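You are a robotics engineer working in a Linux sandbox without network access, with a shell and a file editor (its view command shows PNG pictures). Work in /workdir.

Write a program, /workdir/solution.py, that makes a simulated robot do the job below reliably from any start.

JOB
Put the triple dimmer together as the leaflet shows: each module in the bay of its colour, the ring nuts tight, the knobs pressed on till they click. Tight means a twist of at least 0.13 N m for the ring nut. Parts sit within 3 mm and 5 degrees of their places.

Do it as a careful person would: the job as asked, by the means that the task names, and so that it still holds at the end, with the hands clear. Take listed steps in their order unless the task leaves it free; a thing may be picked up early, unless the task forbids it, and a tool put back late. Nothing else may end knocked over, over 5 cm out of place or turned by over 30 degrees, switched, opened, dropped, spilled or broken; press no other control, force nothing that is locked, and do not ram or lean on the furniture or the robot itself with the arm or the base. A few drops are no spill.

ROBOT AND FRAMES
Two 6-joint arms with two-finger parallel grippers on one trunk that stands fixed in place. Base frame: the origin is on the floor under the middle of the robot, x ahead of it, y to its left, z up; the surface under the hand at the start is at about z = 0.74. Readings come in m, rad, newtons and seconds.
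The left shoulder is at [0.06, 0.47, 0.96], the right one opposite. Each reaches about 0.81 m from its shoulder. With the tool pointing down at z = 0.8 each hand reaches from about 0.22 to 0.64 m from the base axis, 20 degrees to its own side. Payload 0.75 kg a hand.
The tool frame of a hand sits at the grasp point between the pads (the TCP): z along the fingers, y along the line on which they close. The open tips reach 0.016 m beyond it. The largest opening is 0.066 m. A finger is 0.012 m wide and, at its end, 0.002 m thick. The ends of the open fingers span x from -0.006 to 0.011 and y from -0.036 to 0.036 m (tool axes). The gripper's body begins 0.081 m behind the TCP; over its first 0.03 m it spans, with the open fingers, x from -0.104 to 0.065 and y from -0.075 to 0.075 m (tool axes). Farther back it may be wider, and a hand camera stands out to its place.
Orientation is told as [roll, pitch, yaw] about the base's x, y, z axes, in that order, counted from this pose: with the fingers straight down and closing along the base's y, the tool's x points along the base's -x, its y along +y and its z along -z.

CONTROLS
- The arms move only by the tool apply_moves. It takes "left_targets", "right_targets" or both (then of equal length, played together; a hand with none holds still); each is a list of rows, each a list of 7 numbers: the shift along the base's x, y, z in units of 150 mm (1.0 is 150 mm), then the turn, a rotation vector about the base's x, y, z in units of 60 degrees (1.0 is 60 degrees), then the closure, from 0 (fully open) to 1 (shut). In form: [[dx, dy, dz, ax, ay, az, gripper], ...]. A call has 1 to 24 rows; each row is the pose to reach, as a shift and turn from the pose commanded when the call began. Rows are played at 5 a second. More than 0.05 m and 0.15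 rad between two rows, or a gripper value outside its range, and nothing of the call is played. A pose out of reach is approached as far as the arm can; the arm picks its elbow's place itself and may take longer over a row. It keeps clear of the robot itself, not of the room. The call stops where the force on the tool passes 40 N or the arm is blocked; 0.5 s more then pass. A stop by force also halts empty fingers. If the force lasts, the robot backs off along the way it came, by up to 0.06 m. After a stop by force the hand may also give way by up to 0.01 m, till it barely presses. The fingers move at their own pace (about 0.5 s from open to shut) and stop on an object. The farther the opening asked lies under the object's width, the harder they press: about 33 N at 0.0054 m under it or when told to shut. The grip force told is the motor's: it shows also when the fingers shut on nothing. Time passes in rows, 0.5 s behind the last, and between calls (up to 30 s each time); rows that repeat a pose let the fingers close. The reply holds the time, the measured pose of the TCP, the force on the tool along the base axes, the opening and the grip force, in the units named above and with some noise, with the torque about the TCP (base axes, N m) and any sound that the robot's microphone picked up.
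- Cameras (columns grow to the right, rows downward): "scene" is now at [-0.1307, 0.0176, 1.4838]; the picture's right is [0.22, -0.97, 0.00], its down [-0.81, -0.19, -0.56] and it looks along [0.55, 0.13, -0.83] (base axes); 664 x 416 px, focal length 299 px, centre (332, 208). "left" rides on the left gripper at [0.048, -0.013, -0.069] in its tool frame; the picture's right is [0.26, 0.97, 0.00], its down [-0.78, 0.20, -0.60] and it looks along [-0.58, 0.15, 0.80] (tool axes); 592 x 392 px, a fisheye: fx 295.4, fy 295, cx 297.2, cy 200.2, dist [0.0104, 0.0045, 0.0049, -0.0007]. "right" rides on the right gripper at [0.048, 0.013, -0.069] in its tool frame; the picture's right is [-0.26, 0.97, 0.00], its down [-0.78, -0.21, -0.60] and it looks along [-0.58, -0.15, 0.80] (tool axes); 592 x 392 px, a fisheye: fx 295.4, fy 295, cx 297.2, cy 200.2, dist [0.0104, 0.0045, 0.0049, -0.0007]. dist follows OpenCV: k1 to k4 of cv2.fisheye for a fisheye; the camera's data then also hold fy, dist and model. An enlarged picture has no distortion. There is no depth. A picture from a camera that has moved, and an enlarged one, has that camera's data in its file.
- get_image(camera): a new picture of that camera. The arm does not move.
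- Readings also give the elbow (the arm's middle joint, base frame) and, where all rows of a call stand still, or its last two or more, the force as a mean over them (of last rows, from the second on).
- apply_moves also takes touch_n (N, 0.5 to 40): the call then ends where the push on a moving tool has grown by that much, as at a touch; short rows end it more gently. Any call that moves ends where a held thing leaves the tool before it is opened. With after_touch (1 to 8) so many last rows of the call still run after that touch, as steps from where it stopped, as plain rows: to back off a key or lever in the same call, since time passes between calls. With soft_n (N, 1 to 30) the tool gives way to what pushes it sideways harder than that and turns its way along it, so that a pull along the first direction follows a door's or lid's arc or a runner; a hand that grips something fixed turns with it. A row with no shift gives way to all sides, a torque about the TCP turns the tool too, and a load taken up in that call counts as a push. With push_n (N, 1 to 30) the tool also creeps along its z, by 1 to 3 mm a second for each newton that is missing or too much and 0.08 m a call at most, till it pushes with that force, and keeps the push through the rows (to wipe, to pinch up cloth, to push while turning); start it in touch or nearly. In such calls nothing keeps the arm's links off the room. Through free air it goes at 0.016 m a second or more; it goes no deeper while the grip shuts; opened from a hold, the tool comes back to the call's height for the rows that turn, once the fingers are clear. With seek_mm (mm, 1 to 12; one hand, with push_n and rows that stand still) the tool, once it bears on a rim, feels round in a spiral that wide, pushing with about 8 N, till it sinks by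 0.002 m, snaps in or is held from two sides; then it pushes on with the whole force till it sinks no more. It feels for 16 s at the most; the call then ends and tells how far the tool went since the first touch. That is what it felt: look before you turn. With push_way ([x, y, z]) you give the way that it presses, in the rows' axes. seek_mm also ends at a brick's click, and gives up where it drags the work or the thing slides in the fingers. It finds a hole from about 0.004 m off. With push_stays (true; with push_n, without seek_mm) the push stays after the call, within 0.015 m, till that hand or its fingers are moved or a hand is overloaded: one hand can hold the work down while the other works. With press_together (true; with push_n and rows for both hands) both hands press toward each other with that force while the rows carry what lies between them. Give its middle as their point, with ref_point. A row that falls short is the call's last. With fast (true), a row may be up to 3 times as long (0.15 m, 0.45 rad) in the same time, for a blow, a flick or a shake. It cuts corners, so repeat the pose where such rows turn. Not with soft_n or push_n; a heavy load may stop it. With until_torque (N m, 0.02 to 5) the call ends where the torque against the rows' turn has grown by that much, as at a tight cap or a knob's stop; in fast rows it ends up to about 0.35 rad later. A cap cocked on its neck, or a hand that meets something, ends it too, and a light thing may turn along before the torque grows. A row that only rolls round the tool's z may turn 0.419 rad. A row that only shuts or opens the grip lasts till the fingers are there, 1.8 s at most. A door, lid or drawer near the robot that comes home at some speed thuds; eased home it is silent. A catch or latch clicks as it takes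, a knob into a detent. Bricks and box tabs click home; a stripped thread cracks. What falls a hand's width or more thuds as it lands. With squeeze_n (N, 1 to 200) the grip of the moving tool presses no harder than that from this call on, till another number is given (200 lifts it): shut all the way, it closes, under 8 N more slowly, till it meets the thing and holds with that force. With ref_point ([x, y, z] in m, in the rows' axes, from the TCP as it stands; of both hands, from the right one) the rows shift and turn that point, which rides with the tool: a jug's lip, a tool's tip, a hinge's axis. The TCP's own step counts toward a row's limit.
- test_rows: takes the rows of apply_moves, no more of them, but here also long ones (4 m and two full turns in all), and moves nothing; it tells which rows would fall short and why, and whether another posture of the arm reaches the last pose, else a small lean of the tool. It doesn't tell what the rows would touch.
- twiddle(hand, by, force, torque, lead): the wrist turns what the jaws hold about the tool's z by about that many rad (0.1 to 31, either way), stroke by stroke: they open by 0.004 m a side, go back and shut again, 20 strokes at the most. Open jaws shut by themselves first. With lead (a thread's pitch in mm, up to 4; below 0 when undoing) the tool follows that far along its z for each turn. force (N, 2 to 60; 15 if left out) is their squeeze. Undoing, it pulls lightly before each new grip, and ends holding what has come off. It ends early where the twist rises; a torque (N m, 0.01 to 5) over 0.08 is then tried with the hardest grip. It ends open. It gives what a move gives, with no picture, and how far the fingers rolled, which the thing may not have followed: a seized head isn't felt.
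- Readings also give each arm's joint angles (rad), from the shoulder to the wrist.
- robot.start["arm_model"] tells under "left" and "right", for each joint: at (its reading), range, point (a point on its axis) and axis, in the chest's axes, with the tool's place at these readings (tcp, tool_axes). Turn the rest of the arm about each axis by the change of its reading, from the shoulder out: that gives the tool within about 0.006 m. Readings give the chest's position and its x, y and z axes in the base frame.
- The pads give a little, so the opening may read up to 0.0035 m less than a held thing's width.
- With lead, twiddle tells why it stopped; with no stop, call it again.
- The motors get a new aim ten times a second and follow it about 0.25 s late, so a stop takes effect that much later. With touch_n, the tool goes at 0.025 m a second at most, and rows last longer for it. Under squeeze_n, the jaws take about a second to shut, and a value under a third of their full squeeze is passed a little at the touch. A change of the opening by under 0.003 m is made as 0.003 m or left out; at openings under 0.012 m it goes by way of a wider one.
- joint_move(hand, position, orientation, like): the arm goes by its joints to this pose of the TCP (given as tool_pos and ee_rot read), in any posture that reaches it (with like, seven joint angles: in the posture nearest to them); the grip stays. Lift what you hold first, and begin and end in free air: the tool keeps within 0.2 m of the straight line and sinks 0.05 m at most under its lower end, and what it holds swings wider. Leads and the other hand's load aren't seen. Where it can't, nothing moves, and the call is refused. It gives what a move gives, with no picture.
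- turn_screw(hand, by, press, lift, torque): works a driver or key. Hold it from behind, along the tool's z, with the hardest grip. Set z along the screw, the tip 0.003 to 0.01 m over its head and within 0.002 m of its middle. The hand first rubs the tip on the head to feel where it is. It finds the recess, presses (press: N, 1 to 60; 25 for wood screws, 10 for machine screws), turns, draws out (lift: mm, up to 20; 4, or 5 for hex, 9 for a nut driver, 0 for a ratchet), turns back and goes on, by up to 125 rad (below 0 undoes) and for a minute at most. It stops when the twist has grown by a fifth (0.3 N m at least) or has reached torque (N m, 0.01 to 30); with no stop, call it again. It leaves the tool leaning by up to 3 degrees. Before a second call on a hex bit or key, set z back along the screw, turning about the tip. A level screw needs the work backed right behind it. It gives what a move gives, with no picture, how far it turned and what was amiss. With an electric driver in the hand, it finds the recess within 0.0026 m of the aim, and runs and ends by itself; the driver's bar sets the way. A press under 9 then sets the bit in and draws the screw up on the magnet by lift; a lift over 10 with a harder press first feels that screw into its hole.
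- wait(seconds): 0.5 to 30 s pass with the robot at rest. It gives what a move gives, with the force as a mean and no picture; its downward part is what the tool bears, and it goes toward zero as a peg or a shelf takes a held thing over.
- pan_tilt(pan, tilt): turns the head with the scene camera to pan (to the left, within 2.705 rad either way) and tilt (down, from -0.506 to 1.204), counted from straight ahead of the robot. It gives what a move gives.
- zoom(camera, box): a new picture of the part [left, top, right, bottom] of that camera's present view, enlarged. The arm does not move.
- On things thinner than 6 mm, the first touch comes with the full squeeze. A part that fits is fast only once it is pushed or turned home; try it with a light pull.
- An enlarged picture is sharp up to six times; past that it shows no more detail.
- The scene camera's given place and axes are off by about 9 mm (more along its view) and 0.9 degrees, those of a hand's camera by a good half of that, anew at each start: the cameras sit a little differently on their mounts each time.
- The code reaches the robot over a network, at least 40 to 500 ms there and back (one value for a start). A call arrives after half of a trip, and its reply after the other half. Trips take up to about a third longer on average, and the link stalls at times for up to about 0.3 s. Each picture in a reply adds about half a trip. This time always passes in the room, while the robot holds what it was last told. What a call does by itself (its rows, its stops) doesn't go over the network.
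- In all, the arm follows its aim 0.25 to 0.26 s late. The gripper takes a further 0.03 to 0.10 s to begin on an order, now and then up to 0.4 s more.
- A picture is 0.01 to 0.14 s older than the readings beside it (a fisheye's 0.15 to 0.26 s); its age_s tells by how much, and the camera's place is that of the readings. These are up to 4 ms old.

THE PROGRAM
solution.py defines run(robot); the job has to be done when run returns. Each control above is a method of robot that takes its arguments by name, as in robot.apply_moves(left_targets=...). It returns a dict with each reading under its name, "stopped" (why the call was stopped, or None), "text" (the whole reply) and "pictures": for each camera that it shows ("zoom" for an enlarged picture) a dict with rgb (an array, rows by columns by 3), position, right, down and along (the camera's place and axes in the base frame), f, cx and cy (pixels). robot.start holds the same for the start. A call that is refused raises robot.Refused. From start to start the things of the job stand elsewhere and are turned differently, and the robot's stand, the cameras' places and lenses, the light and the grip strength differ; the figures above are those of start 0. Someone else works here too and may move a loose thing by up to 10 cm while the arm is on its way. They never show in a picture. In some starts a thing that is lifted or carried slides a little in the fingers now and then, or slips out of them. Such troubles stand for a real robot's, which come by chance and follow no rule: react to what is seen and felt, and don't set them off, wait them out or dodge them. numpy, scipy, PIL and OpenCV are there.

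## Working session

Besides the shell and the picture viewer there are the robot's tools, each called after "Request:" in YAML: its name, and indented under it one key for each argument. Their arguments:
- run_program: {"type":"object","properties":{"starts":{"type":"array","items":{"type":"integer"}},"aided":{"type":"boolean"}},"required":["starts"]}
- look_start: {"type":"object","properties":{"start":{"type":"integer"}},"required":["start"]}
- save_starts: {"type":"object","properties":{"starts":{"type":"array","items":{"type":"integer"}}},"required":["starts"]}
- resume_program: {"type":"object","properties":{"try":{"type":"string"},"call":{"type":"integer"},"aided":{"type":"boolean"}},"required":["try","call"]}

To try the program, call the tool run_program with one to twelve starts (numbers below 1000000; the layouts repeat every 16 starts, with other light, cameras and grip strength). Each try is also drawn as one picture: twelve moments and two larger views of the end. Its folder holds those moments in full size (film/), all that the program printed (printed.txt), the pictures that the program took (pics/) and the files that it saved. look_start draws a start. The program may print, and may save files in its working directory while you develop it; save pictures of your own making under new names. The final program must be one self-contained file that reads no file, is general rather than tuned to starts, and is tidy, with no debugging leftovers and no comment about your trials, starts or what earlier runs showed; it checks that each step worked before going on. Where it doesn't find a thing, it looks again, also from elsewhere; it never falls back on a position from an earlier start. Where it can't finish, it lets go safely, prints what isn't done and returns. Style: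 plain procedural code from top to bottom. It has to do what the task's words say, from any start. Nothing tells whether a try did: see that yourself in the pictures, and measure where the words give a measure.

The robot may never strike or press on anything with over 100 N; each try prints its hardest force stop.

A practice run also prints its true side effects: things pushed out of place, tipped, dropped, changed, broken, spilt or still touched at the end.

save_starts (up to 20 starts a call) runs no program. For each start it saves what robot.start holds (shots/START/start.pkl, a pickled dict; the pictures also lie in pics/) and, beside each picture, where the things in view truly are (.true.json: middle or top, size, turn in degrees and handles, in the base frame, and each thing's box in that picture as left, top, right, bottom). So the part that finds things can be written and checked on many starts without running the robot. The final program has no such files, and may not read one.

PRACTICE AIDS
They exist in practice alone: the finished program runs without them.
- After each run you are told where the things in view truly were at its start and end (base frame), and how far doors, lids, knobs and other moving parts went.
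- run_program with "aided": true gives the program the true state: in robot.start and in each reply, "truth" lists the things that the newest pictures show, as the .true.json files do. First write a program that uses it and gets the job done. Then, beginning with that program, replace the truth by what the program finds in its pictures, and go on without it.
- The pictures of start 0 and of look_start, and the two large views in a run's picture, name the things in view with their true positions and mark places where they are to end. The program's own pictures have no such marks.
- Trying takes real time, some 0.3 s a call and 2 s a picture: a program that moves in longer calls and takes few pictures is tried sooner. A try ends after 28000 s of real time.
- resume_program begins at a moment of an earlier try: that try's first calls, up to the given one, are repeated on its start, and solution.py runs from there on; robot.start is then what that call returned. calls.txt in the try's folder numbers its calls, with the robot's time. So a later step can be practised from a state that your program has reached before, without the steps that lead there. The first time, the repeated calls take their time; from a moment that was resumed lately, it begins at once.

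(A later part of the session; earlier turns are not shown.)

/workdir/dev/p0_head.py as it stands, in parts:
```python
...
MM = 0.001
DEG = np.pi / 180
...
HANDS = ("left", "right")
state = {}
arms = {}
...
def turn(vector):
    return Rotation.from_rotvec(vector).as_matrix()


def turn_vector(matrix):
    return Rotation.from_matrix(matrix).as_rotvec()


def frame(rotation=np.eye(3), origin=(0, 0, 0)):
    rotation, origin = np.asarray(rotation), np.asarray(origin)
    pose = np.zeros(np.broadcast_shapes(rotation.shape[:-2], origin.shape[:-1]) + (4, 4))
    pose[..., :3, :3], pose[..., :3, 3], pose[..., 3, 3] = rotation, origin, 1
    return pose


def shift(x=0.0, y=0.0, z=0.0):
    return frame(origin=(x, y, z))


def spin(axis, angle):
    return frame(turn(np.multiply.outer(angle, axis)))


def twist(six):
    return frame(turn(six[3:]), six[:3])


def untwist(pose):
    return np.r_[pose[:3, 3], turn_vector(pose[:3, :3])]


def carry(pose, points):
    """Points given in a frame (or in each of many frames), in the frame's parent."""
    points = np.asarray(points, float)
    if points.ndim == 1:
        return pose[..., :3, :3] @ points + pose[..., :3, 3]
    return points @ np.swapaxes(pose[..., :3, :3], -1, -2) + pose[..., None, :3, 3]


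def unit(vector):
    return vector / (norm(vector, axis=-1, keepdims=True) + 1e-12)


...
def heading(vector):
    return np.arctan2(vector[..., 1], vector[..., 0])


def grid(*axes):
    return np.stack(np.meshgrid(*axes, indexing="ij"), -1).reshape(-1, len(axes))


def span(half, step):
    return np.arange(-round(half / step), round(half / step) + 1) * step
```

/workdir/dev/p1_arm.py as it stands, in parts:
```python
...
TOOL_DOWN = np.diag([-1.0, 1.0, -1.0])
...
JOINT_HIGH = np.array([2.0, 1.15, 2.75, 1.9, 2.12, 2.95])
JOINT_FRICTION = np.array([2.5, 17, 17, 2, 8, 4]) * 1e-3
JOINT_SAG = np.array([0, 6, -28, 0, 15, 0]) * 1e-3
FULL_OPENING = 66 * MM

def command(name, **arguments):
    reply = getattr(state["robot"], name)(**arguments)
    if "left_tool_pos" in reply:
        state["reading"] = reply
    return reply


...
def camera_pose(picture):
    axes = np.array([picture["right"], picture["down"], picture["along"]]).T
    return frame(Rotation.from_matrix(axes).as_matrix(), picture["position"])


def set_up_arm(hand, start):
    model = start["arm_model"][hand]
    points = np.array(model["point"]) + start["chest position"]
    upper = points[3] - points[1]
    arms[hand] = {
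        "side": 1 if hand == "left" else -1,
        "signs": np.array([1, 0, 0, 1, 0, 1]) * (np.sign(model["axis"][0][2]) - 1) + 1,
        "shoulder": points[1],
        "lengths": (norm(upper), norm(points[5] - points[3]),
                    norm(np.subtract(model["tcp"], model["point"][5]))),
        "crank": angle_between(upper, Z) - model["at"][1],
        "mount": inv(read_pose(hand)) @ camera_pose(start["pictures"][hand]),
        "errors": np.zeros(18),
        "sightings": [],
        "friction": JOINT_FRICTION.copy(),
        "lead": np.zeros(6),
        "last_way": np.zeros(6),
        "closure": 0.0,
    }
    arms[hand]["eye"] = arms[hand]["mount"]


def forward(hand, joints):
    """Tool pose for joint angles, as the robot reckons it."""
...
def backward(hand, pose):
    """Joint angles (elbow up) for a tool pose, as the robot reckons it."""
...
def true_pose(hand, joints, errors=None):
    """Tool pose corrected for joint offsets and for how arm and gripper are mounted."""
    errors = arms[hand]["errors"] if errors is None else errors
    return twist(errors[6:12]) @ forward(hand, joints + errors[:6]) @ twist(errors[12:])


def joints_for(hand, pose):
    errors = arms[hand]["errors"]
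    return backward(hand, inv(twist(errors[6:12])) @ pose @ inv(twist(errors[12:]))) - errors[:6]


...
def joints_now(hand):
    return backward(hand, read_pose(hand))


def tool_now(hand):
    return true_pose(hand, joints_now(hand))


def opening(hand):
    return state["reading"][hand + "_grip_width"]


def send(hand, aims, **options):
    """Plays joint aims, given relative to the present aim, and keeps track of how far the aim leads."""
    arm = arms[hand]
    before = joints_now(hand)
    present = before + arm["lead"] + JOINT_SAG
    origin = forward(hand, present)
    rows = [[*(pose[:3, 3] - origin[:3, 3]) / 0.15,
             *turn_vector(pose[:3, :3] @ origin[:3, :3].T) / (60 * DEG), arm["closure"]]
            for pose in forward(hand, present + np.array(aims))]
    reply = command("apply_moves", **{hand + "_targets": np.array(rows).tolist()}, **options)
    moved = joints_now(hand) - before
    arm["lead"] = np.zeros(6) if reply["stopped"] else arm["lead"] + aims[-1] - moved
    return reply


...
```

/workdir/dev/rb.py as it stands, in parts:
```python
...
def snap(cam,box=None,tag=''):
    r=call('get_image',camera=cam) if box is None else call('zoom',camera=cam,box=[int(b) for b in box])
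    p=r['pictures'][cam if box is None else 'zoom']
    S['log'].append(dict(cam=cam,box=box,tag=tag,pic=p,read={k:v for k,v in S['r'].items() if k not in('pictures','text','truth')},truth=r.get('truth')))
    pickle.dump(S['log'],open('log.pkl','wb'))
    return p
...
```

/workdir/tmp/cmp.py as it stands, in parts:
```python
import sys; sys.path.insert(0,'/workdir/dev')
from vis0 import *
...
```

View /workdir/tmp/m.png

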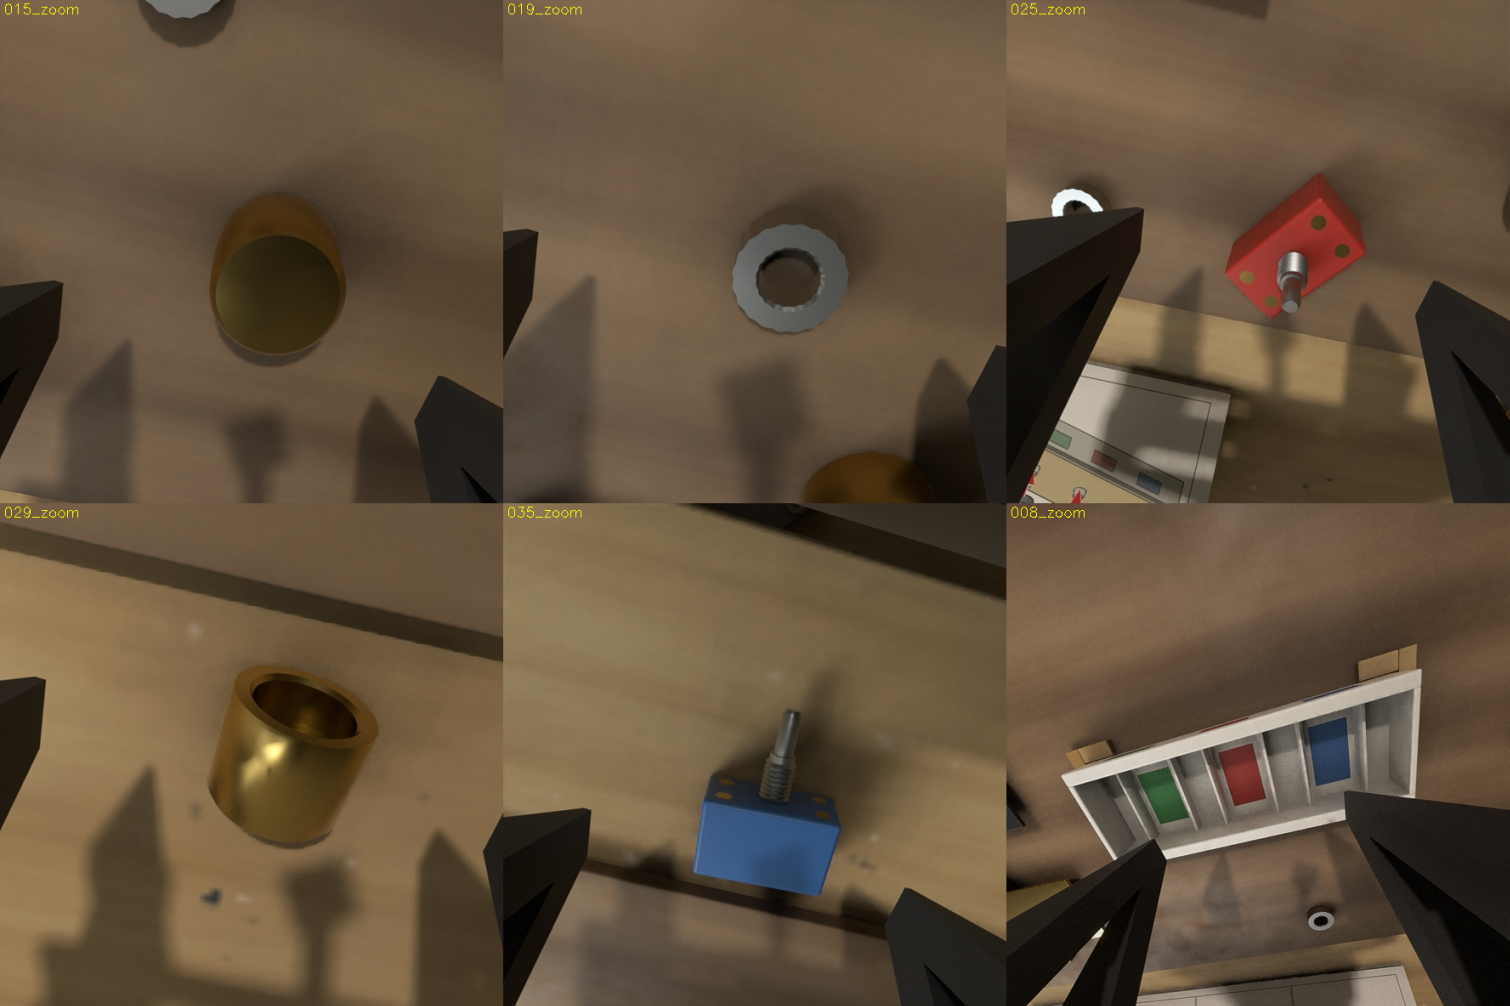

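```bash
cd /workdir; python3 - <<'EOF'
s=open('dev/p1_arm.py').read()
a=s.index('def send(hand')
s=s[:a]
s=s.replace('''JOINT_FRICTION = np.array([2.5, 17, 17, 2, 8, 4]) * 1e-3
JOINT_SAG = np.array([0, 6, -28, 0, 15, 0]) * 1e-3
''','''JOINT_FRICTION = np.array([2.2, 3.1, 7.1, 3.0, 3.2, 2.6]) * 1e-3
JOINT_FRICTION_PER_SAG = np.array([0, 0.59, 0, 0, 0, 0])
JOINT_SOFTNESS = np.array([3.0, 1.0, 1.0, 5.3, 2.5, 5.0])
''')
s=s.replace('''        "sightings": [],
        "friction": JOINT_FRICTION.copy(),
        "lead": np.zeros(6),
        "last_way": np.zeros(6),
        "closure": 0.0,
    }
    arms[hand]["eye"] = arms[hand]["mount"]
''','''        "closure": 0.0,
        "held": None,
    }
    arms[hand]["aim"] = joints_now(hand) + lead(hand, joints_now(hand), 0)
''')
s=s.replace('''    """Tool pose corrected for joint offsets and for how arm and gripper are mounted."""
    errors = arms[hand]["errors"] if errors is None else errors
    return twist(errors[6:12]) @ forward(hand, joints + errors[:6]) @ twist(errors[12:])
''','''    """Tool pose corrected for the joints' offsets and for the place of the arm's foot."""
    errors = arms[hand]["errors"] if errors is None else errors
    return twist(errors[6:12]) @ forward(hand, joints + errors[:6])


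def eye_mount(hand, errors=None):
    errors = arms[hand]["errors"] if errors is None else errors
    return arms[hand]["mount"] @ twist(errors[12:])
''')
s=s.replace(" @ pose @ inv(twist(errors[12:]))) - errors[:6]"," @ pose) - errors[:6]")
s+='''def slopes(function, joints):
    """Change of a function of the joint angles with each joint."""
    joints = joints[..., None, :]
    return (function(joints + 1e-6 * np.eye(6)) - function(joints)) / 1e-6


def lead(hand, joints, ways):
    """How far the aim must lie beyond the joints to carry the arm's weight and move them these ways."""
    upper, _, tool_length = arms[hand]["lengths"]

    def energy(q):
        tool = forward(hand, q)
        elbow = upper * np.cos(q[..., 1] + arms[hand]["crank"])
        wrist = tool[..., 2, 3] - tool_length * tool[..., 2, 2]
        return 0.0193 * elbow + 0.0296 * wrist + 0.00165 * tool[..., 2, 2]

    sag = JOINT_SOFTNESS * slopes(energy, joints)
    return sag + ways * (JOINT_FRICTION + JOINT_FRICTION_PER_SAG * np.abs(sag))


def subdivide(hand, path, stride, swing):
    """Joint waypoints after the first, so close that the tool shifts and turns no more than given."""
    poses = forward(hand, path)
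    turns = turn_vector(poses[1:, :3, :3] @ np.swapaxes(poses[:-1, :3, :3], 1, 2))
    sizes = np.maximum(norm(np.diff(poses[:, :3, 3], axis=0), axis=1) / stride, norm(turns, axis=1) / swing)
    return np.vstack([np.linspace(a, b, int(size) + 2)[1:] for a, b, size in zip(path, path[1:], sizes)])


def send(hand, aims, **options):
    """Plays joint aims as rows, and keeps track of the aim that the robot is left with."""
    arm = arms[hand]
    aims = subdivide(hand, np.vstack([arm["aim"], aims]), 0.047, 0.143)
    for batch in np.array_split(aims, (len(aims) + 23) // 24):
        origin, poses = forward(hand, arm["aim"]), forward(hand, batch)
        rows = np.c_[(poses[:, :3, 3] - origin[:3, 3]) / 0.15,
                     turn_vector(poses[:, :3, :3] @ origin[:3, :3].T) / (60 * DEG),
                     np.full(len(batch), arm["closure"])]
        reply = command("apply_moves", **{hand + "_targets": rows.tolist()}, **options)
        if reply["stopped"]:
            arm["aim"] = joints_now(hand) + lead(hand, joints_now(hand), 0)
            break
        arm["aim"] = batch[-1]
    return reply


def follow(hand, path, stride=0.035, swing=0.11, free=True, **options):
    """Runs along joint waypoints. A move through free air also shows where the aim really lies."""
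    start = joints_now(hand)
    path = subdivide(hand, np.vstack([start, path]), stride, swing)
    ways = np.clip(np.diff(np.vstack([start, path]), axis=0) / 3e-4, -1, 1)
    reply = send(hand, path + lead(hand, path, ways), **options)
    if free:
        joints, aim = joints_now(hand), arms[hand]["aim"]
        sliding = (np.abs(ways[-1]) == 1) & (np.abs(joints - start) > 0.003)
        low, high = (joints + lead(hand, joints, np.where(sliding, ways[-1], way)) for way in (-1, 1))
        miss = np.clip(aim, low, high) - aim
        arms[hand]["aim"] = aim + miss - 0.5 * np.clip(miss, -0.005, 0.005)
    return reply


def between(start, goal, count):
    """Poses along the straight way from start to goal, both included."""
    share = np.linspace(0, 1, count)[:, None]
    rotation = turn(share * turn_vector(goal[:3, :3] @ start[:3, :3].T)) @ start[:3, :3]
    return frame(rotation, start[:3, 3] + share * (goal[:3, 3] - start[:3, 3]))


def glide(hand, goal, stride=0.012, **options):
    """Moves the tool straight to a pose."""
    start = tool_now(hand)
    count = 2 + int(norm(goal[:3, 3] - start[:3, 3]) / stride)
    return follow(hand, joints_for(hand, between(start, goal, count)[1:]), stride * 1.2, **options)


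def set_jaws(hand, width, **options):
    arms[hand]["closure"] = float(np.clip(1 - width / FULL_OPENING, 0, 1))
    return send(hand, [arms[hand]["aim"]] * 2, **options)


'''
open('dev/p1_arm.py','w').write(s)
EOF
cat > dev/p2_shapes.py <<'EOF'
# ---------------------------------------------------------------- shapes (sizes in mm)

BOARD_TOP, BOARD_THICKNESS = 0.752, 12 * MM
TABLE_TOP = BOARD_TOP - BOARD_THICKNESS
BAY_PITCH = 50


def line(a, b, step=3, weight=1.0):
    """Samples of an edge: place, direction and how surely the edge shows."""
    a, b = np.array(a, float), np.array(b, float)
    count = max(2, int(norm(b - a) / step))
    places = a + np.outer((np.arange(count) + 0.5) / count, b - a)
    return np.c_[places * MM, np.tile([*unit(b - a), weight], (count, 1))]


def outline(corners, step=3, weight=1.0):
    return np.vstack([line(a, b, step, weight) for a, b in zip(corners, np.roll(corners, -1, 0))])


def rectangle(x, y, z, middle=(0, 0)):
    return np.array([(-x, -y, z), (-x, y, z), (x, y, z), (x, -y, z)]) + (*middle, 0)


def ring(radius, z, count=32, middle=(0, 0)):
    angles = np.arange(count) * 2 * np.pi / count
    return np.c_[radius * np.cos(angles), radius * np.sin(angles), np.full(count, z)] + (*middle, 0)


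def circle(radius, z, count=32, middle=(0, 0), weight=1.0):
    return np.c_[ring(radius, z, count, middle) * MM, np.cross(Z, ring(1, 0, count)), np.full(count, weight)]


def solid(*corners):
    """The planes that bound a convex body."""
    return np.unique(np.round(ConvexHull(np.vstack(corners) * MM).equations, 7), axis=0)


def block(x, y, low, high, middle=(0, 0)):
    return solid(rectangle(x, y, low, middle), rectangle(x, y, high, middle))


def shape(edges, solids=(), cones=()):
    """Sharp edges, convex bodies that hide edges, and cones (radius, z, radius, z, weight) about z."""
    solids = [*solids, *(solid(ring(r0, z0, 24), ring(r1, z1, 24)) for r0, z0, r1, z1, _ in cones)]
    return {"edges": np.vstack(edges), "solids": solids, "cones": cones}


BAYS = np.array([-1, 0, 1]) * BAY_PITCH
HOUSING = shape(
    [outline(rectangle(29, 84, 30)), outline(rectangle(22.8, 81.3, 30)),
     *(outline(rectangle(16, 10, 4, (0, y)), 2) for y in BAYS),
     *(line((x, -60, 0), (x, 60, 0), 4, 0.5) for x in (-29, 29)),
     *(line((x, y, 10), (x, y, 30), 3, 0.5) for x, y, _ in rectangle(29, 84, 0))],
    [block(29, 84, 0, 4), *(block(3.1, 84, 0, 30, (x, 0)) for x in (-25.9, 25.9)),
     *(block(29, 1.35, 0, 30, (0, y)) for y in (-82.65, 82.65)),
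     *(block(23, 2, 0, 13.5, (0, y + side)) for y in BAYS for side in (-15.7, 15.7))])

FINGER = np.array([(-1.6, 0, 16), (8.3, 0, 16), (-1.6, 2, 16), (8.3, 2, 16),
                   (-14.4, 3.6, -20), (15.6, 3.6, -20), (-14.4, 17.8, -20), (15.6, 17.8, -20),
                   (-25, 7, -55), (25, 7, -55), (-25, 33, -55), (25, 33, -55)])
FINGER_SOLIDS = {side: solid(FINGER * (1, side, 1)) for side in (-1, 1)}


EOF
cat > dev/p3_see.py <<'EOF'
# ---------------------------------------------------------------- pictures

def project(picture, points):
    """Pixels of points given in the base frame."""
    x, y, z = np.moveaxis(carry(inv(picture["pose"]), points), -1, 0)
    if picture.get("model") == "fisheye":
        radius = np.hypot(x, y) + 1e-9
        angle = np.arctan2(radius, z)
        scale = angle * np.polyval([*picture["dist"][::-1], 1], angle**2) / radius
    else:
        scale = 1 / np.maximum(z, 1e-4)
    return np.stack([picture["cx"] + picture["f"] * x * scale,
                     picture["cy"] + picture.get("fy", picture["f"]) * y * scale], -1) - 0.5


def onto_level(picture, pixels, z):
    """Where the rays through pixels of an undistorted picture meet a level plane."""
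    flat = (np.asarray(pixels) + 0.5 - (picture["cx"], picture["cy"])) / picture["f"]
    rays = np.concatenate([flat, np.ones_like(flat[..., :1])], -1) @ picture["pose"][:3, :3].T
    eye = picture["pose"][:3, 3]
    return eye + rays * (z - eye[2]) / np.minimum(rays[..., 2:], -1e-3)


def within(picture, pixels, margin=4):
    rows, columns = picture["rgb"].shape[:2]
    return np.all((pixels > margin) & (pixels < (columns - margin, rows - margin)), -1)


def sample(image, pixels):
    flat = np.resize(pixels.astype(np.float32), (pixels.size // 2048 + 1, 1024, 2))
    values = cv2.remap(image, flat, None, cv2.INTER_LINEAR, borderMode=cv2.BORDER_REPLICATE)
    return values.reshape(flat.size // 2, -1)[:pixels.size // 2].reshape(*pixels.shape[:-1], -1)


def locate_camera(picture):
    """Sets the picture's true camera pose, and the fingers that stand in its view."""
    camera = picture["camera"]
    if camera == "scene":
        picture.update(pose=state["scene_fix"] @ camera_pose(picture), screens=[])
        return picture
    tool = true_pose(camera, picture["joints"])
    picture.update(tool=tool, pose=tool @ eye_mount(camera),
                   screens=[(tool @ shift(y=side * picture["opening"] / 2), [planes], -1.0 * MM)
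                            for side, planes in FINGER_SOLIDS.items()])
    return picture


def develop(picture, camera):
    """Adds to a picture its brightness and two colour balances, all as logarithms."""
    picture = dict(picture, camera=camera)
    logs = np.log(cv2.GaussianBlur(picture["rgb"].astype(np.float32), (0, 0), 0.7) + 16)
    picture["tones"] = logs @ np.float32([[0.3, 1.5, 0], [0.5, -1.5, 1.5], [0.2, 0, -1.5]])
    if camera in HANDS:
        picture["joints"] = backward(camera, camera_pose(picture) @ inv(arms[camera]["mount"]))
        picture["opening"] = opening(camera)
    return locate_camera(picture)


def take_picture(camera):
    return develop(command("get_image", camera=camera)["pictures"][camera], camera)


def take_close_up(camera, point, radius):
    """An enlarged picture of a ball about a point."""
    view = dict(state["start"]["pictures"][camera])
    view["pose"] = tool_now(camera) @ eye_mount(camera) if camera in HANDS else state["scene_pose"]
    size = np.array(view["rgb"].shape[1::-1])
    half = np.clip(view["f"] * radius / norm(point - view["pose"][:3, 3]), 40, size[1] / 2 - 1)
    middle = np.clip(project(view, point), half, size - half)
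    box = np.r_[middle - half, middle + half].round().astype(int).tolist()
    return develop(command("zoom", camera=camera, box=box)["pictures"]["zoom"], camera)


# ---------------------------------------------------------------- fitting shapes to pictures

def hidden(points, eye, pose, solids, skin):
    """Which points lie behind convex bodies, thinned by skin, as seen from the eye."""
    points, eye = carry(inv(pose), points), carry(inv(pose), eye)
    result = np.zeros(len(points), bool)
    for planes in solids:
        near = points @ planes[:, :3].T + planes[:, 3] + skin
        rate = eye @ planes[:, :3].T + planes[:, 3] + skin - near
        cut = -near / np.where(np.abs(rate) < 1e-12, 1e-12, rate)
        result |= np.where(rate < 0, cut, 0).max(1).clip(0) < np.where(rate >= 0, cut, 1).min(1).clip(None, 1)
    return result


def seen_edges(picture, model, pose):
    """The edge samples of a model, outlines of its cones included, that the picture can show."""
    eye = picture["pose"][:3, 3]
    local = carry(inv(pose), eye) / MM
    edges = [model["edges"]]
    for r0, z0, r1, z1, weight in model["cones"]:
        cosine = (r0 + (r1 - r0) * (local[2] - z0) / (z1 - z0)) / (norm(local[:2]) + 1e-9)
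        for angle in heading(local) + np.array([-1, 1]) * np.arccos(cosine) if abs(cosine) < 1 else []:
            out = np.array([np.cos(angle), np.sin(angle), 0])
            edges.append(line(r0 * out + z0 * Z, r1 * out + z1 * Z, 2, weight))
    edges = np.vstack(edges)
    points = carry(pose, edges[:, :3])
    shown = within(picture, project(picture, points))
    for screen in [(pose, model["solids"], 0.1 * MM), *picture["screens"]]:
        shown &= ~hidden(points, eye, *screen)
    return edges[shown]


def edge_pixels(picture, edges, pose):
    """Pixels of edge samples and the edges' normals in the picture."""
    pixels = project(picture, carry(pose, edges[:, :3]))
    along = unit(project(picture, carry(pose, edges[:, :3] + 1e-4 * edges[:, 3:6])) - pixels)
    return pixels, along[:, ::-1] * (-1, 1)


def edge_maps(picture, scale):
    """For eight directions, how strongly an edge of that direction shows about each pixel."""
    if ("maps", scale) not in picture:
        tones = cv2.resize(picture["tones"], None, fx=1 / scale, fy=1 / scale, interpolation=cv2.INTER_AREA)
        dx, dy = cv2.Sobel(tones, -1, 1, 0) / 4, cv2.Sobel(tones, -1, 0, 1) / 4
        steps = [norm(dx * np.cos(a) + dy * np.sin(a), axis=2) for a in np.arange(8) * np.pi / 8]
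        maps = [np.tanh(np.maximum(steps[k] - steps[k - 4] - 0.02, 0) / 0.15) for k in range(8)]
        picture["maps", scale] = np.array([cv2.GaussianBlur(cv2.dilate(m, np.ones((2, 2)), anchor=(0, 0)), (0, 0), 0.7)
                                           for m in maps], np.float32)
    return picture["maps", scale]


def sweep(picture, model, poses, shifts, scale, keep):
    """Tries each pose at each shift against the picture's edges; gives the best few poses."""
    maps, found = edge_maps(picture, scale), []
    for pose in poses:
        edges = seen_edges(picture, model, pose)
        if len(edges) < 8:
            continue
        edges = edges[::len(edges) // 100 + 1]
        bins = np.round(heading(edge_pixels(picture, edges, pose)[1]) / (np.pi / 8)).astype(int) % 8
        pixels = project(picture, carry(pose, edges[:, :3]) + shifts[:, None])
        cells = np.clip((pixels + 0.5) / scale - 0.5, 0, np.array(maps.shape[:0:-1]) - 1).astype(int)
        scores = maps[bins, cells[..., 1], cells[..., 0]] * within(picture, pixels) @ edges[:, 6]
        best = scores.argmax()
        found.append((scores[best] / (edges[:, 6].sum() + 4), shift(*shifts[best]) @ pose))
    return [pose for _, pose in sorted(found, key=lambda item: -item[0])[:keep]]


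def find_edges(picture, pixels, normals, reach):
    """For each pixel, how far along its normal the likeliest edge lies, and how clear it is."""
    steps = np.arange(-reach - 1.5, reach + 1.6, 0.5)
    across, along = normals[:, None, None], normals[:, None, None, ::-1] * (1, -1)
    patch = pixels[:, None, None] + steps[:, None, None] * across + np.array([[-1.5], [0], [1.5]]) * along
    profile = sample(picture["tones"], patch).mean(2)
    contrast = norm(profile[:, 4:] - profile[:, :-4], axis=2)
    before, middle, after, steps = contrast[:, :-2], contrast[:, 1:-1], contrast[:, 2:], steps[3:-3]
    merit = (middle >= after) * (middle > before) * np.tanh(middle / 0.2) * np.exp(-(steps / reach) ** 2)
    at = np.arange(len(pixels)), merit.argmax(1)
    fine = (before - after)[at] / np.minimum((before - 2 * middle + after)[at], -1e-9)
    return steps[at[1]] + np.clip(fine / 4, -0.5, 0.5), np.tanh((middle[at] / 0.1) ** 2) * (merit[at] > 0)


def refine(pictures, model, pose, spread, reaches=(6, 4, 3, 2, 2, 1.5), prior=None):
    """Draws a pose onto the pictures' edges. spread: how far it may shift and turn from the prior."""
    prior = pose if prior is None else prior
    stiffness = np.diag(np.array(spread, float) ** -2)
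    nudges = [twist(step) for step in np.eye(6) * 1e-5]
    for reach in reaches:
        rows, misses, clear, weights = [], [], [], []
        for picture in pictures:
            edges = seen_edges(picture, model, pose)
            if len(edges) < 8:
                continue
            pixels, normals = edge_pixels(picture, edges, pose)
            offsets, clarity = find_edges(picture, pixels, normals, reach)
            moved = project(picture, carry(pose @ nudges, edges[:, :3])) - pixels
            rows.append((moved * normals).sum(2).T / 1e-5)
            misses.append(offsets), clear.append(clarity), weights.append(edges[:, 6])
        if not rows:
            return {"pose": pose, "quality": 0.0, "sureness": np.zeros((6, 6))}
        rows, misses, clear, weights = map(np.concatenate, (rows, misses, clear, weights))
        step, pull = np.zeros(6), stiffness @ untwist(inv(prior) @ pose)
        for _ in range(4):
            trust = clear * weights / (1 + ((misses - rows @ step) / (0.3 * reach)) ** 2)
            sureness = rows.T @ (rows * trust[:, None])
            step = np.linalg.solve(sureness + stiffness, rows.T @ (trust * misses) - pull)
        pose = pose @ twist(step)
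    support = clear * weights * np.exp(-((misses - rows @ step) / 1.2) ** 2)
    return {"pose": pose, "quality": support.sum() / (weights.sum() + 4), "sureness": sureness}


def best_fit(pictures, model, poses, spread, **options):
    fits = [refine(pictures, model, pose, spread, **options) for pose in poses]
    return max(fits, key=lambda fit: fit["quality"], default={"pose": None, "quality": 0.0})


def level_shifts(half_x, half_y, step):
    return grid(span(half_x, step), span(half_y, step), [0])


def view_shifts(picture, half, step):
    return level_shifts(half, half, step) @ picture["pose"][:3, :3].T


EOF
cat > dev/dbg.py <<'EOF'


np.set_printoptions(precision=4, suppress=True, linewidth=170)
import pickle, time
def mm(v): return np.round(np.asarray(v)*1000,1)
def dg(v): return np.round(np.degrees(v),1)
def draw(p,model,pose,sc=1,col=(0,255,0),im=None):
    if im is None: im=cv2.resize(p['rgb'][:,:,::-1].copy(),None,fx=sc,fy=sc,interpolation=cv2.INTER_CUBIC)
    E=seen_edges(p,model,pose)
    for q in project(p,carry(pose,E[:,:3])):
        cv2.circle(im,tuple(np.round(((q+.5)*sc-.5)*16).astype(int)),14,col,-1,cv2.LINE_AA,4)
    return im
def slim(p): return {k:v for k,v in p.items() if k!='tones' and not isinstance(k,tuple)}
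def retone(p):
    q=develop(dict(p,camera='scene'),'scene'); return dict(p,tones=q['tones'])
def tile(ims,cols,name='/workdir/tmp/m.png',w=None):
    if w: ims=[cv2.resize(i,(w,int(round(w*i.shape[0]/i.shape[1]))),interpolation=cv2.INTER_AREA) for i in ims]
    H=max(i.shape[0] for i in ims); W=max(i.shape[1] for i in ims)
    ims=[cv2.copyMakeBorder(i,0,H-i.shape[0],0,W-i.shape[1],0) for i in ims]
    while len(ims)%cols: ims.append(ims[0]*0)
    cv2.imwrite(name,np.vstack([np.hstack(ims[i:i+cols]) for i in range(0,len(ims),cols)]))
def label(im,t,y=14): cv2.putText(im,t,(3,y),0,.5,(0,255,255),1,cv2.LINE_AA); return im
def offline(s):
    st=pickle.load(open(f'/workdir/shots/{s}/start.pkl','rb')); state.update(reading=st,start=st,scene_fix=np.eye(4))
    for h in HANDS: set_up_arm(h,st)
    return st
EOF
cat > dev/lib.sh <<'EOF'
#!/bin/bash
cd /workdir; cat dev/p[0-9]_*.py dev/dbg.py > dev/lib.py
EOF
chmod +x dev/lib.sh; dev/lib.sh
cat > tmp/t1.py <<'EOF'
import sys; sys.path[:0]=['/workdir/dev']
from lib import *
t0=time.time(); ims=[]; res={}
for s in(0,7):
    offline(s)
    for L in pickle.load(open(f'runs/006_start{s}/log.pkl','rb')):
        if L['tag']!='cal': continue
        state['reading']=L['read']; p=develop(L['pic'],L['cam']); H0=shift(.43,-.03,.752)
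        d=norm(H0[:3,3]-p['pose'][:3,3]); ray=unit(H0[:3,3]-p['pose'][:3,3])
        poses=[shift(*(ray*d*k))@H0@spin(Z,a) for k in(-.06,0,.06) for a in span(.06,.03)]
        c=sweep(p,HOUSING,poses,view_shifts(p,d*.15,d/150),2,4)
        f=best_fit([p],HOUSING,c,[.03]*3+[.1]*3,reaches=(4,3,3,2,2,1.5,1.5))
        res.setdefault((s,L['cam']),[]).append((p['joints'],inv(p['pose'])@f['pose'],f['sureness'],f['quality']))
        if len(ims)<4 and len(res[s,L['cam']])%9==1: ims.append(draw(p,HOUSING,f['pose'],1.2))
for k,v in res.items(): print(k,np.round([x[3] for x in v],2))
pickle.dump(res,open('tmp/t1.pkl','wb')); tile(ims,2); print(time.time()-t0)
EOF
python3 tmp/t1.py
```

```text
(0, 'left') [0.84 0.84 0.91 0.77 0.82 0.85 0.91 0.9  0.83 0.84 0.84 0.9  0.87 0.84 0.89 0.82 0.84 0.83 0.82 0.85 0.9  0.72]
(0, 'right') [0.88 0.86 0.91 0.95 0.88 0.87 0.86 0.88 0.88 0.9  0.89 0.95 0.9  0.87 0.86 0.92 0.94 0.9  0.9  0.93 0.94 0.92]
(7, 'left') [0.75 0.78 0.81 0.67 0.74 0.78 0.87 0.8  0.71 0.74 0.79 0.8  0.76 0.77 0.81 0.74 0.69 0.74 0.73 0.77 0.82 0.84]
(7, 'right') [0.77 0.79 0.83 0.9  0.77 0.79 0.87 0.85 0.79 0.77 0.79 0.88 0.86 0.75 0.79 0.85 0.82 0.83 0.76 0.87 0.9  0.8 ]
67.29894733428955
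```

View /workdir/tmp/m.png

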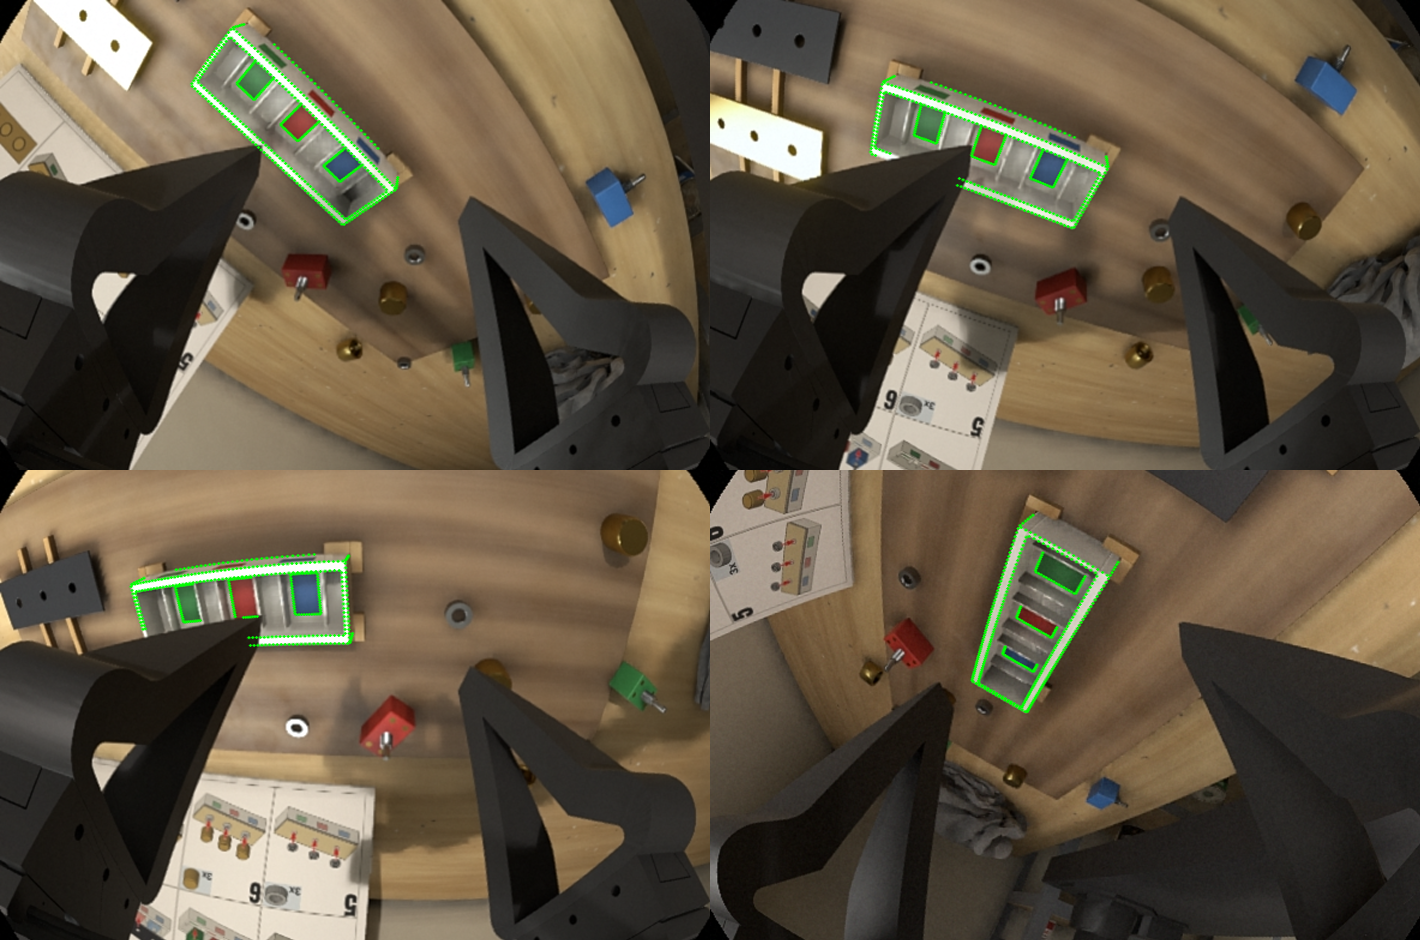

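```bash
cd /workdir; python3 - <<'EOF'
s=open('dev/p3_see.py').read()
s=s.replace('''    """Adds to a picture its brightness and two colour balances, all as logarithms."""
    picture = dict(picture, camera=camera)
    logs = np.log(cv2.GaussianBlur(picture["rgb"].astype(np.float32), (0, 0), 0.7) + 16)
    picture["tones"] = logs @ np.float32([[0.3, 1.5, 0], [0.5, -1.5, 1.5], [0.2, 0, -1.5]])
''','''    picture = dict(picture, camera=camera)
    picture["smooth"] = cv2.GaussianBlur(picture["rgb"].astype(np.float32), (0, 0), 0.7) + 16
''')
s=s.replace('''tones = cv2.resize(picture["tones"], None, fx=1 / scale, fy=1 / scale, interpolation=cv2.INTER_AREA)
''','''small = cv2.resize(picture["smooth"], None, fx=1 / scale, fy=1 / scale, interpolation=cv2.INTER_AREA)
        tones = np.log(small) @ TONES
''')
s=s.replace('''    profile = sample(picture["tones"], patch).mean(2)
''','''    profile = sample(picture["smooth"], patch).mean(2)
    profile = profile / profile.mean(1, keepdims=True) @ TONES
''')
s=s.replace('''# ---------------------------------------------------------------- pictures
''','''# ---------------------------------------------------------------- pictures

# From red, green and blue to brightness and two colour balances, which shadows change less.
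TONES = np.float32([[0.3, 1.5, 0], [0.5, -1.5, 1.5], [0.2, 0, -1.5]])

''')
open('dev/p3_see.py','w').write(s)
s=open('dev/dbg.py').read()
s=s.replace("k!='tones'","k!='smooth'").replace("return dict(p,tones=q['tones'])","return dict(p,smooth=q['smooth'])")
open('dev/dbg.py','w').write(s)
EOF
dev/lib.sh; python3 tmp/t1.py
cat > tmp/t2.py <<'EOF'
import sys; sys.path[:0]=['/workdir/dev']
from lib import *
res=pickle.load(open('tmp/t1.pkl','rb')); H0=shift(.43,-.03,.752)
SP=np.r_[[.05]*6,.015,.015,.008,.003,.003,.02,[.006]*3,[.01]*3]
def solve(h,S):
    def f(e):
        o=[e/SP]
        for q,T,H,_ in S:
            d=untwist(inv(T)@inv(true_pose(h,q,e)@eye_mount(h,e))@H0)
            C=np.linalg.inv(H+np.eye(6))*1.0**2+np.diag([2e-4]*3+[1e-3]*3)**2
            o.append(np.linalg.cholesky(np.linalg.inv(C)).T@d)
        return np.concatenate(o)
    r=least_squares(f,np.zeros(18),loss='soft_l1',x_scale=SP); return r
rng=np.random.default_rng(0)
for (s,h),S in res.items():
    offline(s); r=solve(h,S); e=r.x
    D=np.array([untwist(inv(T)@inv(true_pose(h,q,e)@eye_mount(h,e))@H0) for q,T,H,_ in S])
    print(s,h,'off',dg(e[:6]),'base',mm(e[6:9]),dg(e[9:12]),'cam',mm(e[12:15]),dg(e[15:]),'res',mm(D[:,:3].std(0)),dg(D[:,3:].std(0)*10)/10,'rms %.2f'%r.fun[18:].std())
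    sd=arms[h]['side']
    test=[frame(turn(-t*DEG*Y)@TOOL_DOWN,p) for p,t in(((.43,sd*.03,.79),20),((.55,sd*.3,.76),0),((.25,sd*.25,.76),0))]
    Q=[backward(h,T) for T in test]
    for n in(6,9):
        E=[]
        for k in range(6):
            e2=solve(h,[S[i] for i in rng.choice(len(S),n,replace=False)]).x
            E.append([[norm((true_pose(h,q,e2)-true_pose(h,q,e))[:3,3]) for q in Q]+[norm((eye_mount(h,e2)-eye_mount(h,e))[:3,3])]])
        print('   ',n,mm(np.sqrt((np.array(E)**2).mean(0))))
EOF
python3 tmp/t2.py
```

```text
(0, 'left') [0.93 0.89 0.96 0.9  0.91 0.94 0.93 0.95 0.96 0.91 0.9  0.93 0.91 0.92 0.93 0.91 0.89 0.94 0.88 0.94 0.92 0.73]
(0, 'right') [0.95 0.93 0.93 0.97 0.95 0.95 0.92 0.94 0.94 0.96 0.95 0.96 0.96 0.93 0.94 0.96 0.94 0.95 0.97 0.96 0.95 0.96]
(7, 'left') [0.9  0.89 0.93 0.89 0.89 0.9  0.95 0.94 0.93 0.89 0.92 0.91 0.88 0.89 0.93 0.88 0.82 0.91 0.85 0.91 0.9  0.92]
(7, 'right') [0.91 0.91 0.94 0.97 0.9  0.88 0.94 0.94 0.88 0.88 0.92 0.94 0.95 0.87 0.92 0.96 0.85 0.95 0.89 0.91 0.96 0.9 ]
63.68302822113037
0 left off [-0.2 -0.3 -0.2  1.9 -1.6 -3.8] base [-5.8  4.7 -0.5] [0.1 0.1 0.3] cam [ -3.    2.4 -11.1] [-0.3  0.2  0.3] res [0.2 0.7 0.3] [0.68 0.21 0.55] rms 1.81
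    6 [[0.5 1.4 2.1 0.7]]
    9 [[0.4 0.4 0.9 0.4]]
0 right off [ 0.7 -0.4  0.6 -1.8 -2.7  0.3] base [-4.  -6.2 -1.2] [-0.4 -0.1 -0.1] cam [ 1.8 -2.8  3.7] [ 0.2 -0.  -0. ] res [0.4 0.2 0.3] [0.19 0.14 0.13] rms 0.78
    6 [[1.  1.7 1.2 1. ]]
    9 [[0.4 0.9 0.7 0.4]]
7 left off [-0.5 -0.2 -0.3  2.3 -1.2  1.1] base [-3.6  4.7 -0.7] [0.2 0.  0.3] cam [ 3.5  2.6 -2.1] [-0.3  0.3  0.1] res [0.4 0.2 0.3] [0.16 0.26 0.08] rms 0.66
    6 [[0.5 0.8 0.9 0.6]]
    9 [[0.3 0.7 0.4 0.3]]
7 right off [ 0.9 -0.1 -0.  -2.6 -0.9  0.9] base [-3.1 -0.8 -0.6] [-0.1 -0.  -0. ] cam [-7.   4.   2.7] [-0.3  0.   0.1] res [0.3 0.2 0.3] [0.17 0.14 0.08] rms 0.59
    6 [[0.5 0.9 0.8 0.5]]
    9 [[0.3 0.7 0.6 0.3]]
```

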